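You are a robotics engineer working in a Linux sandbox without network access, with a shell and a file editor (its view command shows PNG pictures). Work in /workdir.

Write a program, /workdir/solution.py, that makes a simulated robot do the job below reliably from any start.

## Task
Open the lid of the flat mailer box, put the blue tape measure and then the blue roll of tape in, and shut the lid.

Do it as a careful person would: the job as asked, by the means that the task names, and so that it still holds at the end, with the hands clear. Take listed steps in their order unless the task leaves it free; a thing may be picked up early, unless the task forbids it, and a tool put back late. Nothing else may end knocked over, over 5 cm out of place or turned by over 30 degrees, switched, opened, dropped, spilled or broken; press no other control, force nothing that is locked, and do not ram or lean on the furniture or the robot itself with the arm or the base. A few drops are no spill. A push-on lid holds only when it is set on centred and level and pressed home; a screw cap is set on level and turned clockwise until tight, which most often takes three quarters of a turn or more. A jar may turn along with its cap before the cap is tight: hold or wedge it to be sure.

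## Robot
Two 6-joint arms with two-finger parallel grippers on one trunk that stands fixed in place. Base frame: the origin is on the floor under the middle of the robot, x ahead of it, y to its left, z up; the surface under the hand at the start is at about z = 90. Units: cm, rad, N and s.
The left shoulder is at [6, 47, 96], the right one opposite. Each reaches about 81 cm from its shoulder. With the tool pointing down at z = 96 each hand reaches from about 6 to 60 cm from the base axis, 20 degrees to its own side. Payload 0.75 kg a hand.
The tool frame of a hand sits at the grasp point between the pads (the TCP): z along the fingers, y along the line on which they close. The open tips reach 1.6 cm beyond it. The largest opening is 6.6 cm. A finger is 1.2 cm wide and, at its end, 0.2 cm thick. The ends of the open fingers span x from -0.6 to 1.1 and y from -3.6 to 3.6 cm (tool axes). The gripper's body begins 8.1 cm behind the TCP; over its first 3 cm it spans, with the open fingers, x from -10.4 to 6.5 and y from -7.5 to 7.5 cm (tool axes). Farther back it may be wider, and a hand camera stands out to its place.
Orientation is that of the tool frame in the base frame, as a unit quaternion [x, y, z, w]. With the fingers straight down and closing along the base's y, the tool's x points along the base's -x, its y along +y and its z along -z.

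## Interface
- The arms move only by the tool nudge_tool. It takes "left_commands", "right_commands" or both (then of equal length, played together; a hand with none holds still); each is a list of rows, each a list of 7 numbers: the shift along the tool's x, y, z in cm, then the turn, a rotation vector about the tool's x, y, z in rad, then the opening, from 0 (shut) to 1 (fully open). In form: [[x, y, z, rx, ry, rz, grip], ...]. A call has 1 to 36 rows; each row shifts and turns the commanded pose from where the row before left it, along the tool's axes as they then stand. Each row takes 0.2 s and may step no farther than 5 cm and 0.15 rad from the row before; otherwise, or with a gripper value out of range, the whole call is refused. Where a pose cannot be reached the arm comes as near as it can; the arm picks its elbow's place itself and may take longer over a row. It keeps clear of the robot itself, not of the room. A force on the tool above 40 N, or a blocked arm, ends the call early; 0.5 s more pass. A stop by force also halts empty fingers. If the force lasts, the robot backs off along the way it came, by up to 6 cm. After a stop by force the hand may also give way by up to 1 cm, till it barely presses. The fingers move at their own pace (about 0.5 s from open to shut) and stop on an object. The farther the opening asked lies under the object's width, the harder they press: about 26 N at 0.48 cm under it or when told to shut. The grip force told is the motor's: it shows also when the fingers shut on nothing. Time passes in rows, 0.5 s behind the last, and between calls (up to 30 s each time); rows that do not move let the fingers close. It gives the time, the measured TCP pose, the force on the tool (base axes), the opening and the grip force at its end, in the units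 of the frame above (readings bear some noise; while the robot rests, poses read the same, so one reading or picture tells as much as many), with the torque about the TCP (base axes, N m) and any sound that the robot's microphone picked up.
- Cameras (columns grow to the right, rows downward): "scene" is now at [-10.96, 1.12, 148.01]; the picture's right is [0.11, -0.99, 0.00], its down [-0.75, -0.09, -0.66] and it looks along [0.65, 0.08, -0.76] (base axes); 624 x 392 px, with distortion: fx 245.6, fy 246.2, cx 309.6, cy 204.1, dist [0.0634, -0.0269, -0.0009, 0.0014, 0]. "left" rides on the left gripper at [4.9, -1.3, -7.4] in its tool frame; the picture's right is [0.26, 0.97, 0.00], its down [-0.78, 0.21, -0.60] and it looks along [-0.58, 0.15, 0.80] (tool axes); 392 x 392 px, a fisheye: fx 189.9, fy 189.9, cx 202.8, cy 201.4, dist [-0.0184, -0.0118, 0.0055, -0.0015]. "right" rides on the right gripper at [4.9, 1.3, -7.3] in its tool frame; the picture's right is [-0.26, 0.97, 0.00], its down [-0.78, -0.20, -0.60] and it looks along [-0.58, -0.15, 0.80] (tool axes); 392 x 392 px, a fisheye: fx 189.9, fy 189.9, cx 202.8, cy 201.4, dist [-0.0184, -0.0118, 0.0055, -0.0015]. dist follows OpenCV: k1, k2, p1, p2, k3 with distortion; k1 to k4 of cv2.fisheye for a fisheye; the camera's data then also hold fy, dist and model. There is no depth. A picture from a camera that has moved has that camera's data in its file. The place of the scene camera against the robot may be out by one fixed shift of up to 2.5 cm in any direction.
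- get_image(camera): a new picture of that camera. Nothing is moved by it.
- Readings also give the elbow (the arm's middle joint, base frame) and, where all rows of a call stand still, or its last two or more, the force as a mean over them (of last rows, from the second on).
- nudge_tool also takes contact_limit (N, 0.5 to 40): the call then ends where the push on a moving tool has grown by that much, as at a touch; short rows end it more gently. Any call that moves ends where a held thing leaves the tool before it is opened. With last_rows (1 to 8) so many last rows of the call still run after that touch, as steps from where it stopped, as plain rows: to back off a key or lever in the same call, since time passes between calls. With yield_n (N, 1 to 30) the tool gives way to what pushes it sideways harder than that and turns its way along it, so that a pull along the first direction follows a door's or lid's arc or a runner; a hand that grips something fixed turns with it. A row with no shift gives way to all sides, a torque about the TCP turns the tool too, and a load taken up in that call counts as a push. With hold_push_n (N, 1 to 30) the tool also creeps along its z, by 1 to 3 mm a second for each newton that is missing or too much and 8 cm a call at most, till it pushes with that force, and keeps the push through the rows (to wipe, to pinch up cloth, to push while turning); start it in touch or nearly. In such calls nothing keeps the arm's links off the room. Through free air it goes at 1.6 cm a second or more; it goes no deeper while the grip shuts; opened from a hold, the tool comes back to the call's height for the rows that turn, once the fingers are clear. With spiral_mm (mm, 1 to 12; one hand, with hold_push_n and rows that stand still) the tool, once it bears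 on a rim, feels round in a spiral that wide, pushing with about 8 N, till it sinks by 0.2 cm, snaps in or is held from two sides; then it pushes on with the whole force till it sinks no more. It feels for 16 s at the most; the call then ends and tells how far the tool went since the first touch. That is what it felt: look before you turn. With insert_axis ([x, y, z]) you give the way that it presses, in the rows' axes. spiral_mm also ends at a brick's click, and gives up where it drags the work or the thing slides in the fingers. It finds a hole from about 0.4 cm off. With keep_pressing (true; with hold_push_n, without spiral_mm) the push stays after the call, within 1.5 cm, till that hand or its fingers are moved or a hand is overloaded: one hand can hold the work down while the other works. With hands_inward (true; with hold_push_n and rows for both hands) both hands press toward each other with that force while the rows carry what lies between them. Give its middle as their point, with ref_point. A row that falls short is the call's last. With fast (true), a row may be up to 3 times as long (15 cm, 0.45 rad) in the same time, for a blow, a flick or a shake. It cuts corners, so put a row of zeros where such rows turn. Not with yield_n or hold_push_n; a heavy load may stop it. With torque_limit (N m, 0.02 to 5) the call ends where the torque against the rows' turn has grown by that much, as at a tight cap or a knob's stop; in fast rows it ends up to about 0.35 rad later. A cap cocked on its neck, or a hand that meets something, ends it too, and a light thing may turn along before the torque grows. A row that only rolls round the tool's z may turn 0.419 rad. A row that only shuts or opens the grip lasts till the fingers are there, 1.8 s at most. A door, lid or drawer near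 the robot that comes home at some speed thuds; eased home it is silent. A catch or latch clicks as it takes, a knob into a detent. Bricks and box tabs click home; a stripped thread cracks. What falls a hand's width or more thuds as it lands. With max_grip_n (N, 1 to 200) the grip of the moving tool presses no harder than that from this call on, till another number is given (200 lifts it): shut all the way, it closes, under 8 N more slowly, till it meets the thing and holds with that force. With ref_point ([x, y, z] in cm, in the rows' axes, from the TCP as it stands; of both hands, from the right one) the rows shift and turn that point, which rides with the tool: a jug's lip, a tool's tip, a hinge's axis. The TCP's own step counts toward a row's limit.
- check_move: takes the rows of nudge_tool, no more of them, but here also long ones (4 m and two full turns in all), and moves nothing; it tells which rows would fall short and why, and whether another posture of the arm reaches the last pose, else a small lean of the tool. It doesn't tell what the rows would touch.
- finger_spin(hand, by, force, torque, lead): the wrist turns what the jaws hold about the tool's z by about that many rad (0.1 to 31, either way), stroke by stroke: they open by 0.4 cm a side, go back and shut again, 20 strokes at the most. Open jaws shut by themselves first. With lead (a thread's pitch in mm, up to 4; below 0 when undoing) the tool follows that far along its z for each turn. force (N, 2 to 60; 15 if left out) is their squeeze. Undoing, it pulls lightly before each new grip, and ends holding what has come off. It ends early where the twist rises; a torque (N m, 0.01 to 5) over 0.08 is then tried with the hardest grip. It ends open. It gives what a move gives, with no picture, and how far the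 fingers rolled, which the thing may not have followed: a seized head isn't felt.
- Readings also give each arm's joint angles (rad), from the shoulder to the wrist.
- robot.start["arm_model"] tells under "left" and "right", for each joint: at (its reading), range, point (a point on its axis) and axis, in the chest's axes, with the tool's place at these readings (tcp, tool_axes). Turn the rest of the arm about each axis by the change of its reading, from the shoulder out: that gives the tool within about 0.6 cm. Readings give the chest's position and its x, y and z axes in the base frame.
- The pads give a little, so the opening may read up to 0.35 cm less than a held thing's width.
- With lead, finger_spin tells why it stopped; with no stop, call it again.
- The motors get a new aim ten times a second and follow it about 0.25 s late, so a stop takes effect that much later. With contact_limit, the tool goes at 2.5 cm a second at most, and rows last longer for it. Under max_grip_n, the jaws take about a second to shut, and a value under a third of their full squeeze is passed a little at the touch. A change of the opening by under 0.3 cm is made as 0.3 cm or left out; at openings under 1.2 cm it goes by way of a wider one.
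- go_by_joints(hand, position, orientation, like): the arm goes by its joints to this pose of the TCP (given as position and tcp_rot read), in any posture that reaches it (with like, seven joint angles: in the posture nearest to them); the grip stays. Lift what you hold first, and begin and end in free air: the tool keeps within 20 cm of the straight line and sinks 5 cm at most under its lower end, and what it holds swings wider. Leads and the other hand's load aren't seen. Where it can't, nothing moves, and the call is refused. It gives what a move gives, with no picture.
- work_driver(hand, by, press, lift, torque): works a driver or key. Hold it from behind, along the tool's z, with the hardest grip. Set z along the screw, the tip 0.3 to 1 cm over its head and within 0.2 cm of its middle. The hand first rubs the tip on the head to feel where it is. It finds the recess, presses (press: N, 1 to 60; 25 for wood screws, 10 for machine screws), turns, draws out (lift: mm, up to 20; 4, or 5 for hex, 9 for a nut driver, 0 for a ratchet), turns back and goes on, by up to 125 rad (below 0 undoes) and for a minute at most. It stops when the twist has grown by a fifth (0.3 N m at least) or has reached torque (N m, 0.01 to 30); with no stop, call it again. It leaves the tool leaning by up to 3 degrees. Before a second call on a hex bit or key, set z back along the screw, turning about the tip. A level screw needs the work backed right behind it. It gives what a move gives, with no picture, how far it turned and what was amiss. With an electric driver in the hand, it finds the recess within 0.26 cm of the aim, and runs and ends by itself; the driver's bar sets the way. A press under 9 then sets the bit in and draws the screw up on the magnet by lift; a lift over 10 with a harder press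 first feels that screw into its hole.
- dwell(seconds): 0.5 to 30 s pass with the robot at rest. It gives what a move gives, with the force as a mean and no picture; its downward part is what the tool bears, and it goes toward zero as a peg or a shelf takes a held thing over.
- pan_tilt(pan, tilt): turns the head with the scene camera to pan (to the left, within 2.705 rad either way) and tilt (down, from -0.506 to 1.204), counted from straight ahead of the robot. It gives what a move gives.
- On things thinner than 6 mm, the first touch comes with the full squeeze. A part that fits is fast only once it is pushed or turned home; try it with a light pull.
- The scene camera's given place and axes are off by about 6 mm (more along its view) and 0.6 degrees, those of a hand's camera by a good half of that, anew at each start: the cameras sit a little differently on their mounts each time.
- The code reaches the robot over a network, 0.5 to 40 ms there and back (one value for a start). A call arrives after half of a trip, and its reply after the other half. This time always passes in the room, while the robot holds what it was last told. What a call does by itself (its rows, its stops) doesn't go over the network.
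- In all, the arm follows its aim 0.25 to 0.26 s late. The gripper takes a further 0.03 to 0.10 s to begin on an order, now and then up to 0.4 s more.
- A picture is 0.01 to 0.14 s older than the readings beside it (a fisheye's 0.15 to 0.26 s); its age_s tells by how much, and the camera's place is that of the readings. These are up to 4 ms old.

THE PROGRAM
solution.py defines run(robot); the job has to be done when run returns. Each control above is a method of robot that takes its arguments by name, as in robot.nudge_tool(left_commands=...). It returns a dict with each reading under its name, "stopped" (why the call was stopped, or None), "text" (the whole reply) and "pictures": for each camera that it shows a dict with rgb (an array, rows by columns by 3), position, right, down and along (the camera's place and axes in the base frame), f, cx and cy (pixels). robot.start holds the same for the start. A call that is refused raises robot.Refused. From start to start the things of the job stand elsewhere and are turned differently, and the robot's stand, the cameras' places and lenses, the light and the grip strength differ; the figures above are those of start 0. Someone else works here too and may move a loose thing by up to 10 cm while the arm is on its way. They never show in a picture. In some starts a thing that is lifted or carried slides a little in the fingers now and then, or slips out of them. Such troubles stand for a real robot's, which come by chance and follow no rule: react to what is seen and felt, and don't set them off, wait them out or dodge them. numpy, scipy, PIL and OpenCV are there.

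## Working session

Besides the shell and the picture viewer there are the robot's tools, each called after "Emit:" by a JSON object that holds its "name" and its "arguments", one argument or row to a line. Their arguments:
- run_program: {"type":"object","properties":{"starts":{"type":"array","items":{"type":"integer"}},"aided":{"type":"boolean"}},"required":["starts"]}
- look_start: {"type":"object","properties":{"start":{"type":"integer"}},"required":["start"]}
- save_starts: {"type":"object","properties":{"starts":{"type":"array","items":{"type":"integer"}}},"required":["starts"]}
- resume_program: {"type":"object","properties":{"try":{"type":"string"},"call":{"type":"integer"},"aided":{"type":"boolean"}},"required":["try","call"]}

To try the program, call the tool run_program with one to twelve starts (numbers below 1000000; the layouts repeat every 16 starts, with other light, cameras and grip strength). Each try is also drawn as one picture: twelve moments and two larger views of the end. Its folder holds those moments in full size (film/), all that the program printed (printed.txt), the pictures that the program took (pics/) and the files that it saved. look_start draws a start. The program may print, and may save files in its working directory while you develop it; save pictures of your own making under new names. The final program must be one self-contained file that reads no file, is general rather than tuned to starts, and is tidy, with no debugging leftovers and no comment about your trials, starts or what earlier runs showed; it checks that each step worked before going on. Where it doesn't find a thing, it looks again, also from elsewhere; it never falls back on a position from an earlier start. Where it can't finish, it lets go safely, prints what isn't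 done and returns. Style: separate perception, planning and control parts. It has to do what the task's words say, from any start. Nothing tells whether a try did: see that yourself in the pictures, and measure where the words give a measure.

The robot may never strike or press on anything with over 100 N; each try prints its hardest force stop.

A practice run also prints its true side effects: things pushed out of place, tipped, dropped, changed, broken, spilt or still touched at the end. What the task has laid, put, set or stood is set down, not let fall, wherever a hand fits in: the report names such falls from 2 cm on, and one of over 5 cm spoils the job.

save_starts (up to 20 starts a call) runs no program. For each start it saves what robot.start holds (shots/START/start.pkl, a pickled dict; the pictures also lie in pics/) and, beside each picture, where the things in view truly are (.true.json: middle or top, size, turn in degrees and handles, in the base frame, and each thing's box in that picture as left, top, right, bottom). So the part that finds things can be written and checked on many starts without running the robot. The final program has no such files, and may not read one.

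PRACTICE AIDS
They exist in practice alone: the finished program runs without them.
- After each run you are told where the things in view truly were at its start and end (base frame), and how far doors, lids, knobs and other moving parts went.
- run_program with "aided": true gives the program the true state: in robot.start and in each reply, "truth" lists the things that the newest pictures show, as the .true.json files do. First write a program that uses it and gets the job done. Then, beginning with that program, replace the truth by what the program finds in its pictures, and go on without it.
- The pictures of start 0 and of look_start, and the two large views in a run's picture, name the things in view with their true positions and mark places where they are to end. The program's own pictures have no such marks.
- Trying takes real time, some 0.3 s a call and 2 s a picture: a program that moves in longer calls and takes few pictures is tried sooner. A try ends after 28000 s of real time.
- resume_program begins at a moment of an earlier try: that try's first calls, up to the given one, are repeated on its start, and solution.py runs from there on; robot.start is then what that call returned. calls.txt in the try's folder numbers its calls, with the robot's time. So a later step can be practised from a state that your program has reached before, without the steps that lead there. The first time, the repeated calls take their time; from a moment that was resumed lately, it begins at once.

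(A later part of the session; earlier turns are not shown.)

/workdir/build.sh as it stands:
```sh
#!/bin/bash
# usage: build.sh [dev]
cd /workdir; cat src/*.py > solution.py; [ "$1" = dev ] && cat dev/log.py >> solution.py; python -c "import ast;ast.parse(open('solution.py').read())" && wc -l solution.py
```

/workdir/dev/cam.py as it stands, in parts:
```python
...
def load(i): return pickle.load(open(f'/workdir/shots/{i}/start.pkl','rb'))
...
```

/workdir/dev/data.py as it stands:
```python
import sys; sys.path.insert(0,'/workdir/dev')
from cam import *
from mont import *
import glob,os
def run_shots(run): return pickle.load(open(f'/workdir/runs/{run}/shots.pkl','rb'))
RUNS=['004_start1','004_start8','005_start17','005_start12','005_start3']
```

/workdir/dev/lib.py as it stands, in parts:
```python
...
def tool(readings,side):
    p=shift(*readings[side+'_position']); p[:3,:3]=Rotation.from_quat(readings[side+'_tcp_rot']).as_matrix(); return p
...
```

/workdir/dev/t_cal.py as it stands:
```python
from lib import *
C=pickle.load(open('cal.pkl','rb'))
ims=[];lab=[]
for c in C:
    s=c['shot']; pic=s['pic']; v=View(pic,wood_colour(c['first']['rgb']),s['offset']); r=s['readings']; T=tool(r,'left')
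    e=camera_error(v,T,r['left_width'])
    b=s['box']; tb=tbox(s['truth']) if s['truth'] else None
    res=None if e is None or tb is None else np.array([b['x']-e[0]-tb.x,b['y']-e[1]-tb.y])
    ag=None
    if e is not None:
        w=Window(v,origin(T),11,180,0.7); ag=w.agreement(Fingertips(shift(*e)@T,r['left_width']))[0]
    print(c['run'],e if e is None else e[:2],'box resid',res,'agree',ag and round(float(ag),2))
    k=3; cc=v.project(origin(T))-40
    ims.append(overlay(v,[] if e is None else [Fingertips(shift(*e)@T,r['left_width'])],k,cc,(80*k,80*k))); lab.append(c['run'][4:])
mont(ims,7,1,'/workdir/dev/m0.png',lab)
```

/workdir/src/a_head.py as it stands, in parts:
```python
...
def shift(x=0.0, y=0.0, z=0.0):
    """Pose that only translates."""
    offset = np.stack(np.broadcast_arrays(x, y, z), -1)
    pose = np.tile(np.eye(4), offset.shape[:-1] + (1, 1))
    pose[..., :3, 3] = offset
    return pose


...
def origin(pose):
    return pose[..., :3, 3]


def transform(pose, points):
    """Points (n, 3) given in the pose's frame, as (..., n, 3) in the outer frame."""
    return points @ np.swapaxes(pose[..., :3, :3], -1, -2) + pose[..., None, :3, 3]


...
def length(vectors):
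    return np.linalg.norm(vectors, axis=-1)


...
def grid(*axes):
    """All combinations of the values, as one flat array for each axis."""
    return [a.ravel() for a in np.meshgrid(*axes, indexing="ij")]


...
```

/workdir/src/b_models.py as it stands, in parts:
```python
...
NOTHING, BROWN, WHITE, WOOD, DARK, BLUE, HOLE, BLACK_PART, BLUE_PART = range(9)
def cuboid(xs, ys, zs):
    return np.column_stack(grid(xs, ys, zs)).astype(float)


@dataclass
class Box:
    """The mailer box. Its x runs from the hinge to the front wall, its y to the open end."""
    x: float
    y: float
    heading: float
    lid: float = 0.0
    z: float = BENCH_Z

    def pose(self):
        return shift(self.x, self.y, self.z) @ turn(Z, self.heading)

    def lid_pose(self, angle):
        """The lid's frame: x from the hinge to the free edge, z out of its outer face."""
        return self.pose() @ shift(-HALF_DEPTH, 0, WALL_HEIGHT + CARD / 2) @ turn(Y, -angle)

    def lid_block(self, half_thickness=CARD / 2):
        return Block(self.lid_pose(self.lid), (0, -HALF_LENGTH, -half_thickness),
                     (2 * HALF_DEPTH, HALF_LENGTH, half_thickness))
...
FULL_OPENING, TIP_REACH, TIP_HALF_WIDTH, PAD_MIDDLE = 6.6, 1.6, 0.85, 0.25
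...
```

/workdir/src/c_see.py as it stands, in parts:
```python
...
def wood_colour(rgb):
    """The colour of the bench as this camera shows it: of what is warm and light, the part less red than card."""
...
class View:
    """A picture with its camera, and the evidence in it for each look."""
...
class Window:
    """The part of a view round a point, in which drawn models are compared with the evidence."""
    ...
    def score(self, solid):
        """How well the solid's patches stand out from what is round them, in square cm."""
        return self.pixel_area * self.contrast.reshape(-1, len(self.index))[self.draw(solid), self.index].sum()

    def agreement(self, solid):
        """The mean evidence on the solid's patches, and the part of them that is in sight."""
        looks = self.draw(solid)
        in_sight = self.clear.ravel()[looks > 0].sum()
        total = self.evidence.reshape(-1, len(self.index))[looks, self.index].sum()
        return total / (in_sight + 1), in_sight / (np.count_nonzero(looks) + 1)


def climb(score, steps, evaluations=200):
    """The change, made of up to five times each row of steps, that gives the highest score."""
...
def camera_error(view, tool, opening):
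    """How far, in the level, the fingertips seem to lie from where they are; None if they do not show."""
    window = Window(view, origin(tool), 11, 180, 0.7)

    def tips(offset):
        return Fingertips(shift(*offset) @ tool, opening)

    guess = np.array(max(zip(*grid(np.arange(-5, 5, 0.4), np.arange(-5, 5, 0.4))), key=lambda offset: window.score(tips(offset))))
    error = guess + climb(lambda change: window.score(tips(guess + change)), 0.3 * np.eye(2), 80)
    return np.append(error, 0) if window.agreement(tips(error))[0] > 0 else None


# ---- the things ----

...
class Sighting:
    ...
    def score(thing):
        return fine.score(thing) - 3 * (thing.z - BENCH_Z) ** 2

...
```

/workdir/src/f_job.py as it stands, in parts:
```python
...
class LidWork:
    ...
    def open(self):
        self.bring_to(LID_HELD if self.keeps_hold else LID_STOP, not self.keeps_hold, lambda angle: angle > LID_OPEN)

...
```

View /workdir/dev/m0.png

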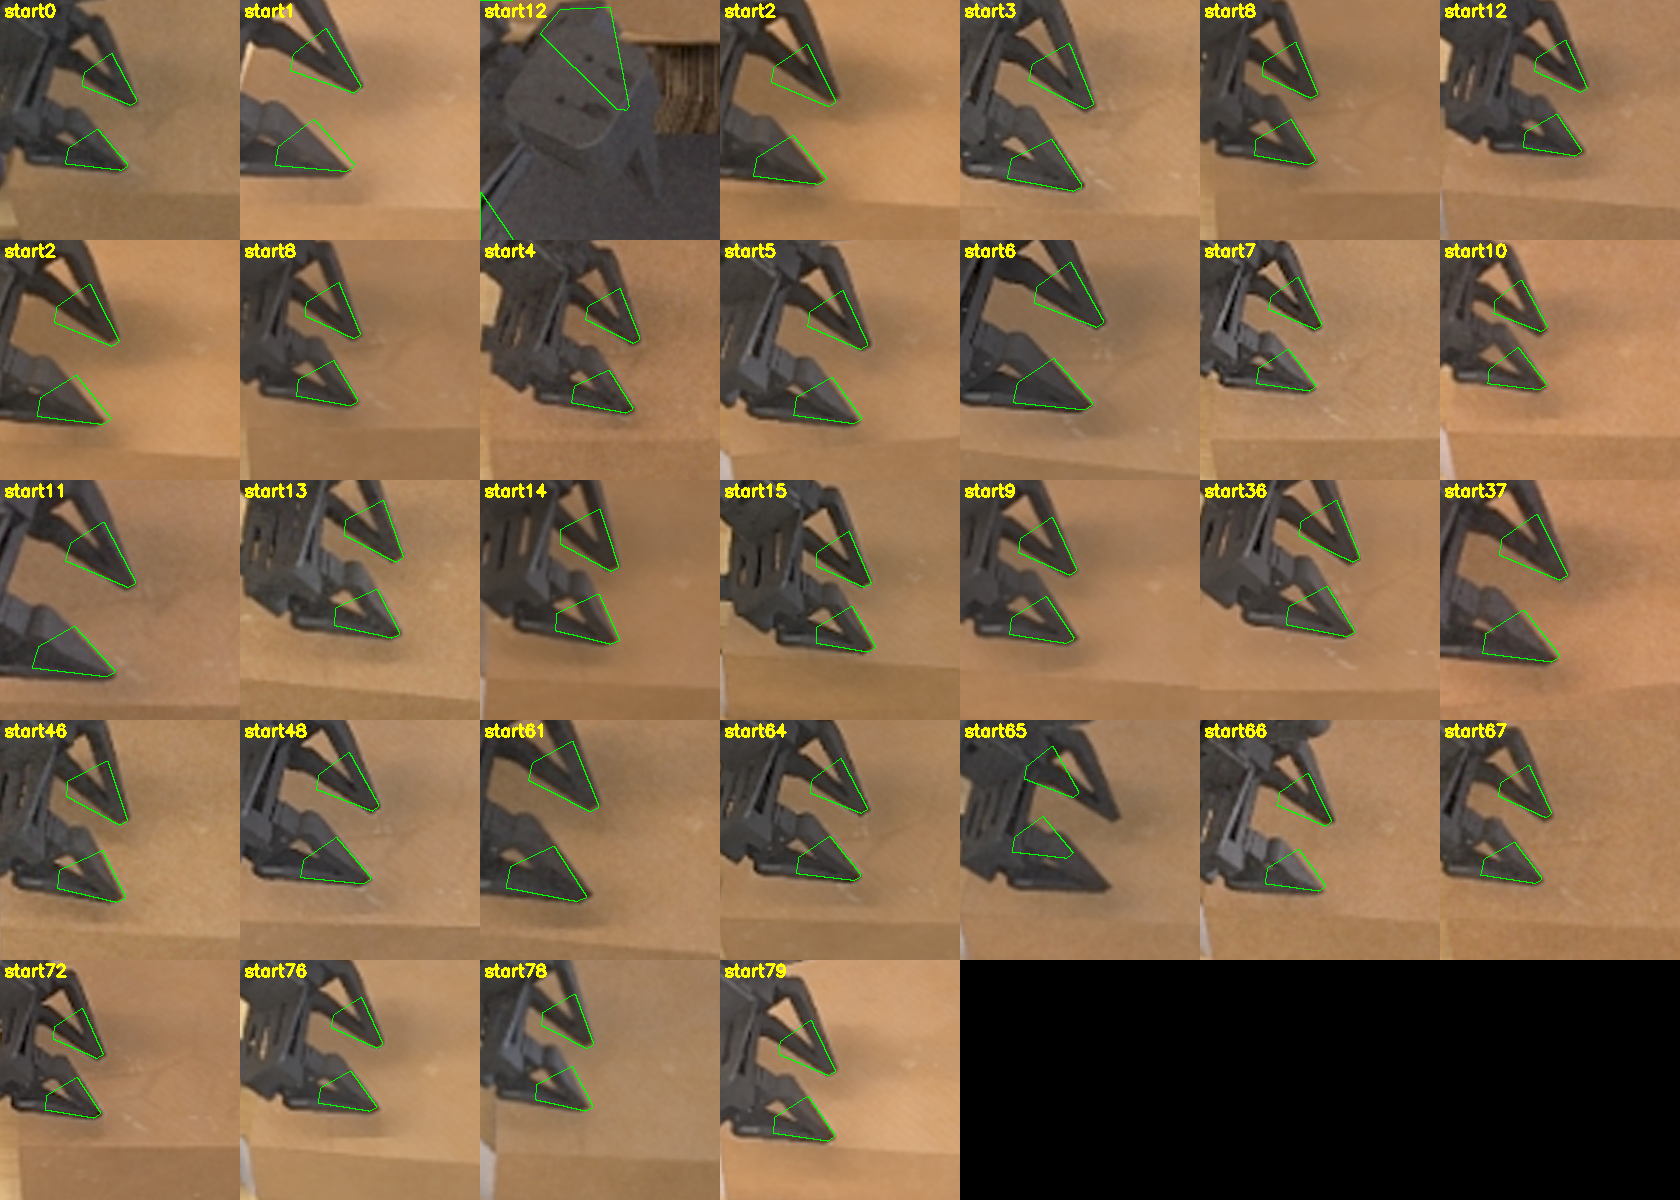

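```bash
cd /workdir; python - <<'E'
import re
p='src/b_models.py'; s=open(p).read()
old=s[s.index('@dataclass\nclass Fingertips:'):]
new='''@dataclass
class Fingertips:
    """The ends of both fingers, each with a rim of the brown lid that shows round it."""
    pose: np.ndarray
    opening: float

    def patches(self, eye):
        def section(side, z, half_width, thickness, rim=0.0):
            return cuboid((PAD_MIDDLE - half_width - rim, PAD_MIDDLE + half_width + rim),
                          (side * (self.opening / 2 - rim), side * (self.opening / 2 + thickness + rim)), (z,))

        rims = [(np.vstack([section(side, TIP_REACH + 1.5, 0.3, 0.15, 0.6), section(side, -0.3, 0.9, 0.7, 0.6)]), BROWN)
                for side in (-1, 1)]
        tips = [(np.vstack([section(side, TIP_REACH, 0.3, 0.15), section(side, -2.5, 1.6, 1.4)]), DARK) for side in (-1, 1)]
        return [(transform(self.pose, points), look) for points, look in rims + tips]


'''
s=s.replace(old,new); open(p,'w').write(s)
p='src/c_see.py'; s=open(p).read()
old=s[s.index('    guess = np.array(max(zip(*grid(np.arange(-5, 5, 0.4)'):s.index('# ---- the things ----')]
new='''    offsets = np.column_stack(grid(np.arange(-5, 5, 0.4), np.arange(-5, 5, 0.4)))
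    guess = max(offsets, key=lambda offset: window.agreement(tips(offset))[0])
    error = guess + climb(lambda change: window.score(tips(guess + change)), 0.2 * np.eye(2), 80)
    return np.append(error, 0) if window.agreement(tips(error))[0] > 0.4 else None


'''
s=s.replace(old,new); open(p,'w').write(s)
E
cd dev; python t_cal.py
```

```text
006_start0 [-0.3   0.07] box resid [-0.03 -0.03] agree 0.58
006_start1 [0.35 1.21] box resid [0.18 0.12] agree 0.6
007_start12 None box resid None agree None
007_start2 [-0.68  1.28] box resid [0.48 0.72] agree 0.53
007_start3 [-0.95  0.45] box resid [-0.26 -0.91] agree 0.71
007_start8 [0.31 1.18] box resid [-0.03 -0.28] agree 0.58
009_start12 [ 1.14 -0.87] box resid [0.59 0.33] agree 0.65
009_start2 [-0.69  1.47] box resid [0.4  0.52] agree 0.55
009_start8 [0.27 0.89] box resid [-0.15  0.13] agree 0.61
010_start4 [-0.36 -1.76] box resid [-0.29 -0.32] agree 0.64
010_start5 [-1.04 -0.91] box resid [ 0.13 -0.07] agree 0.64
010_start6 [ 0.6 -0.1] box resid [ 0.16 -0.29] agree 0.68
010_start7 [1.61 1.22] box resid [1.05 0.17] agree 0.64
011_start10 [1.09 1.9 ] box resid [ 1.1  -0.01] agree 0.48
011_start11 [-1.05  0.64] box resid [0.09 0.35] agree 0.69
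011_start13 [ 1.44 -2.07] box resid [-0.69  0.4 ] agree 0.65
011_start14 [ 0.97 -0.45] box resid [0.41 0.01] agree 0.57
011_start15 [-0.31 -1.46] box resid [0.11 0.27] agree 0.59
011_start9 [0.81 1.28] box resid [0.33 0.13] agree 0.65
016_start36 [ 1.78 -1.54] box resid [-0.44 -0.01] agree 0.64
016_start37 [-0.43  0.65] box resid [ 0.57 -0.05] agree 0.57
016_start46 [-0.44  0.58] box resid [ 0.48 -0.19] agree 0.63
016_start48 [ 0.63 -0.08] box resid [0.15 0.1 ] agree 0.61
016_start61 [0.31 1.32] box resid [-0.74  0.14] agree 0.71
018_start64 [ 0.71 -0.83] box resid [ 0.16 -0.08] agree 0.62
018_start65 [-0.22 -1.83] box resid [0.02 0.27] agree 0.51
018_start66 [-0.5  -0.04] box resid [0.57 0.72] agree 0.55
018_start67 [0.46 1.97] box resid [-0.45 -0.49] agree 0.61
018_start72 [0.53 2.38] box resid [ 0.14 -0.13] agree 0.64
018_start76 [ 1.52 -0.55] box resid [-0.01  0.52] agree 0.7
018_start78 [1.77 1.2 ] box resid [0.67 0.25] agree 0.54
018_start79 [-1.26  1.48] box resid [-0.11 -0.22] agree 0.6
```

View /workdir/dev/m0.png

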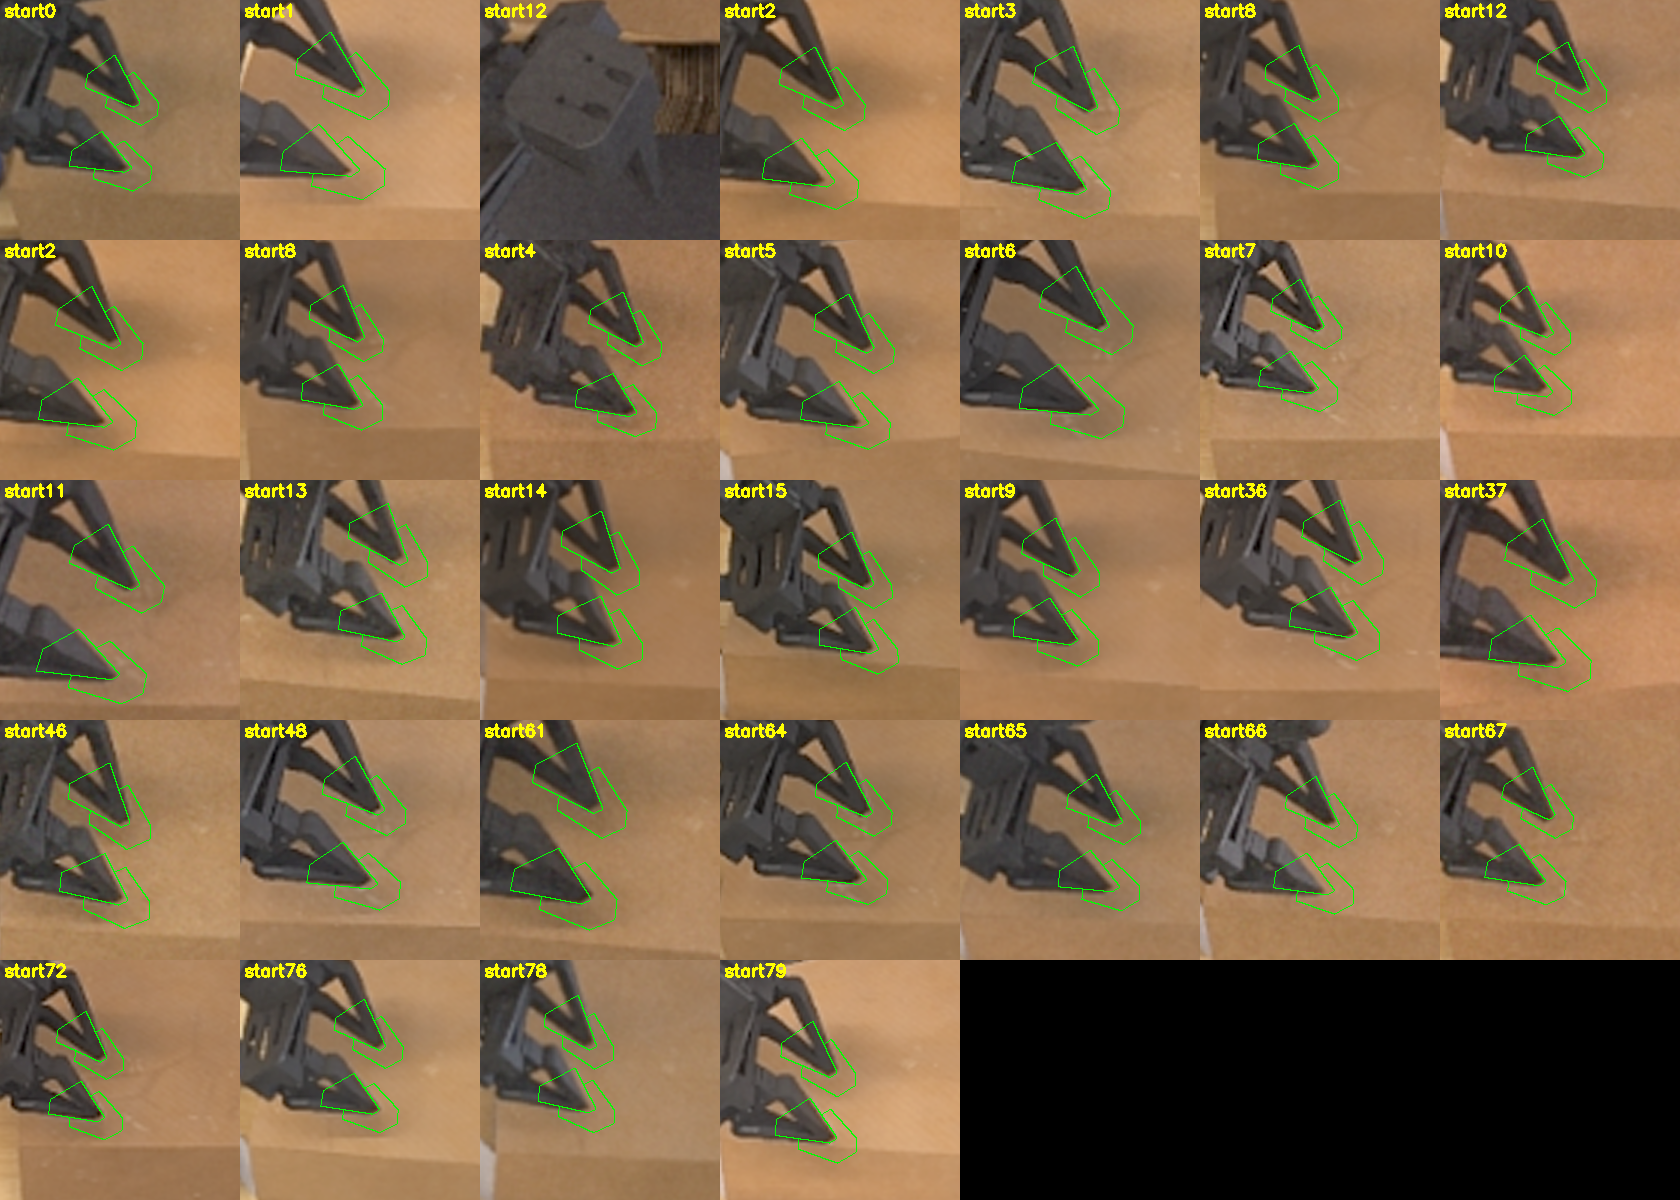

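```bash
cd /workdir/dev; cat > t_cal2.py <<'E'
from lib import *
C=pickle.load(open('cal.pkl','rb'))
offs=np.column_stack(grid(np.arange(-5,5,0.4),np.arange(-5,5,0.4)))
R=[]
for c in C:
    s=c['shot']; pic=s['pic']; v=View(pic,wood_colour(c['first']['rgb']),s['offset']); r=s['readings']; T=tool(r,'left')
    w=Window(v,origin(T),11,180,0.7)
    a=np.array([w.agreement(Fingertips(shift(*o)@T,r['left_width']))[0] for o in offs])
    b=offs[a.argmax()]; far=length(offs-b)>1.5
    R.append((a.max(),a[far].max()))
print(np.array(R).T)
E
python t_cal2.py
```

```text
[[0.56 0.58 0.09 0.52 0.69 0.57 0.64 0.54 0.59 0.64 0.63 0.68 0.62 0.47 0.68 0.63 0.57 0.58 0.64 0.62 0.55 0.62 0.6  0.68 0.6  0.51 0.53 0.6  0.63 0.68 0.53 0.58]
 [0.34 0.34 0.09 0.29 0.32 0.27 0.35 0.3  0.3  0.34 0.32 0.36 0.36 0.29 0.36 0.29 0.3  0.36 0.33 0.38 0.33 0.32 0.35 0.34 0.35 0.37 0.37 0.33 0.34 0.4  0.27 0.29]]
```

```bash
cd /workdir; sed -i 's/window.agreement(tips(error))\[0\] > 0.4 else None/window.agreement(tips(error))[0] > 0.35 else None/' src/c_see.py; ./build.sh dev
```

```text
1605 solution.py
```

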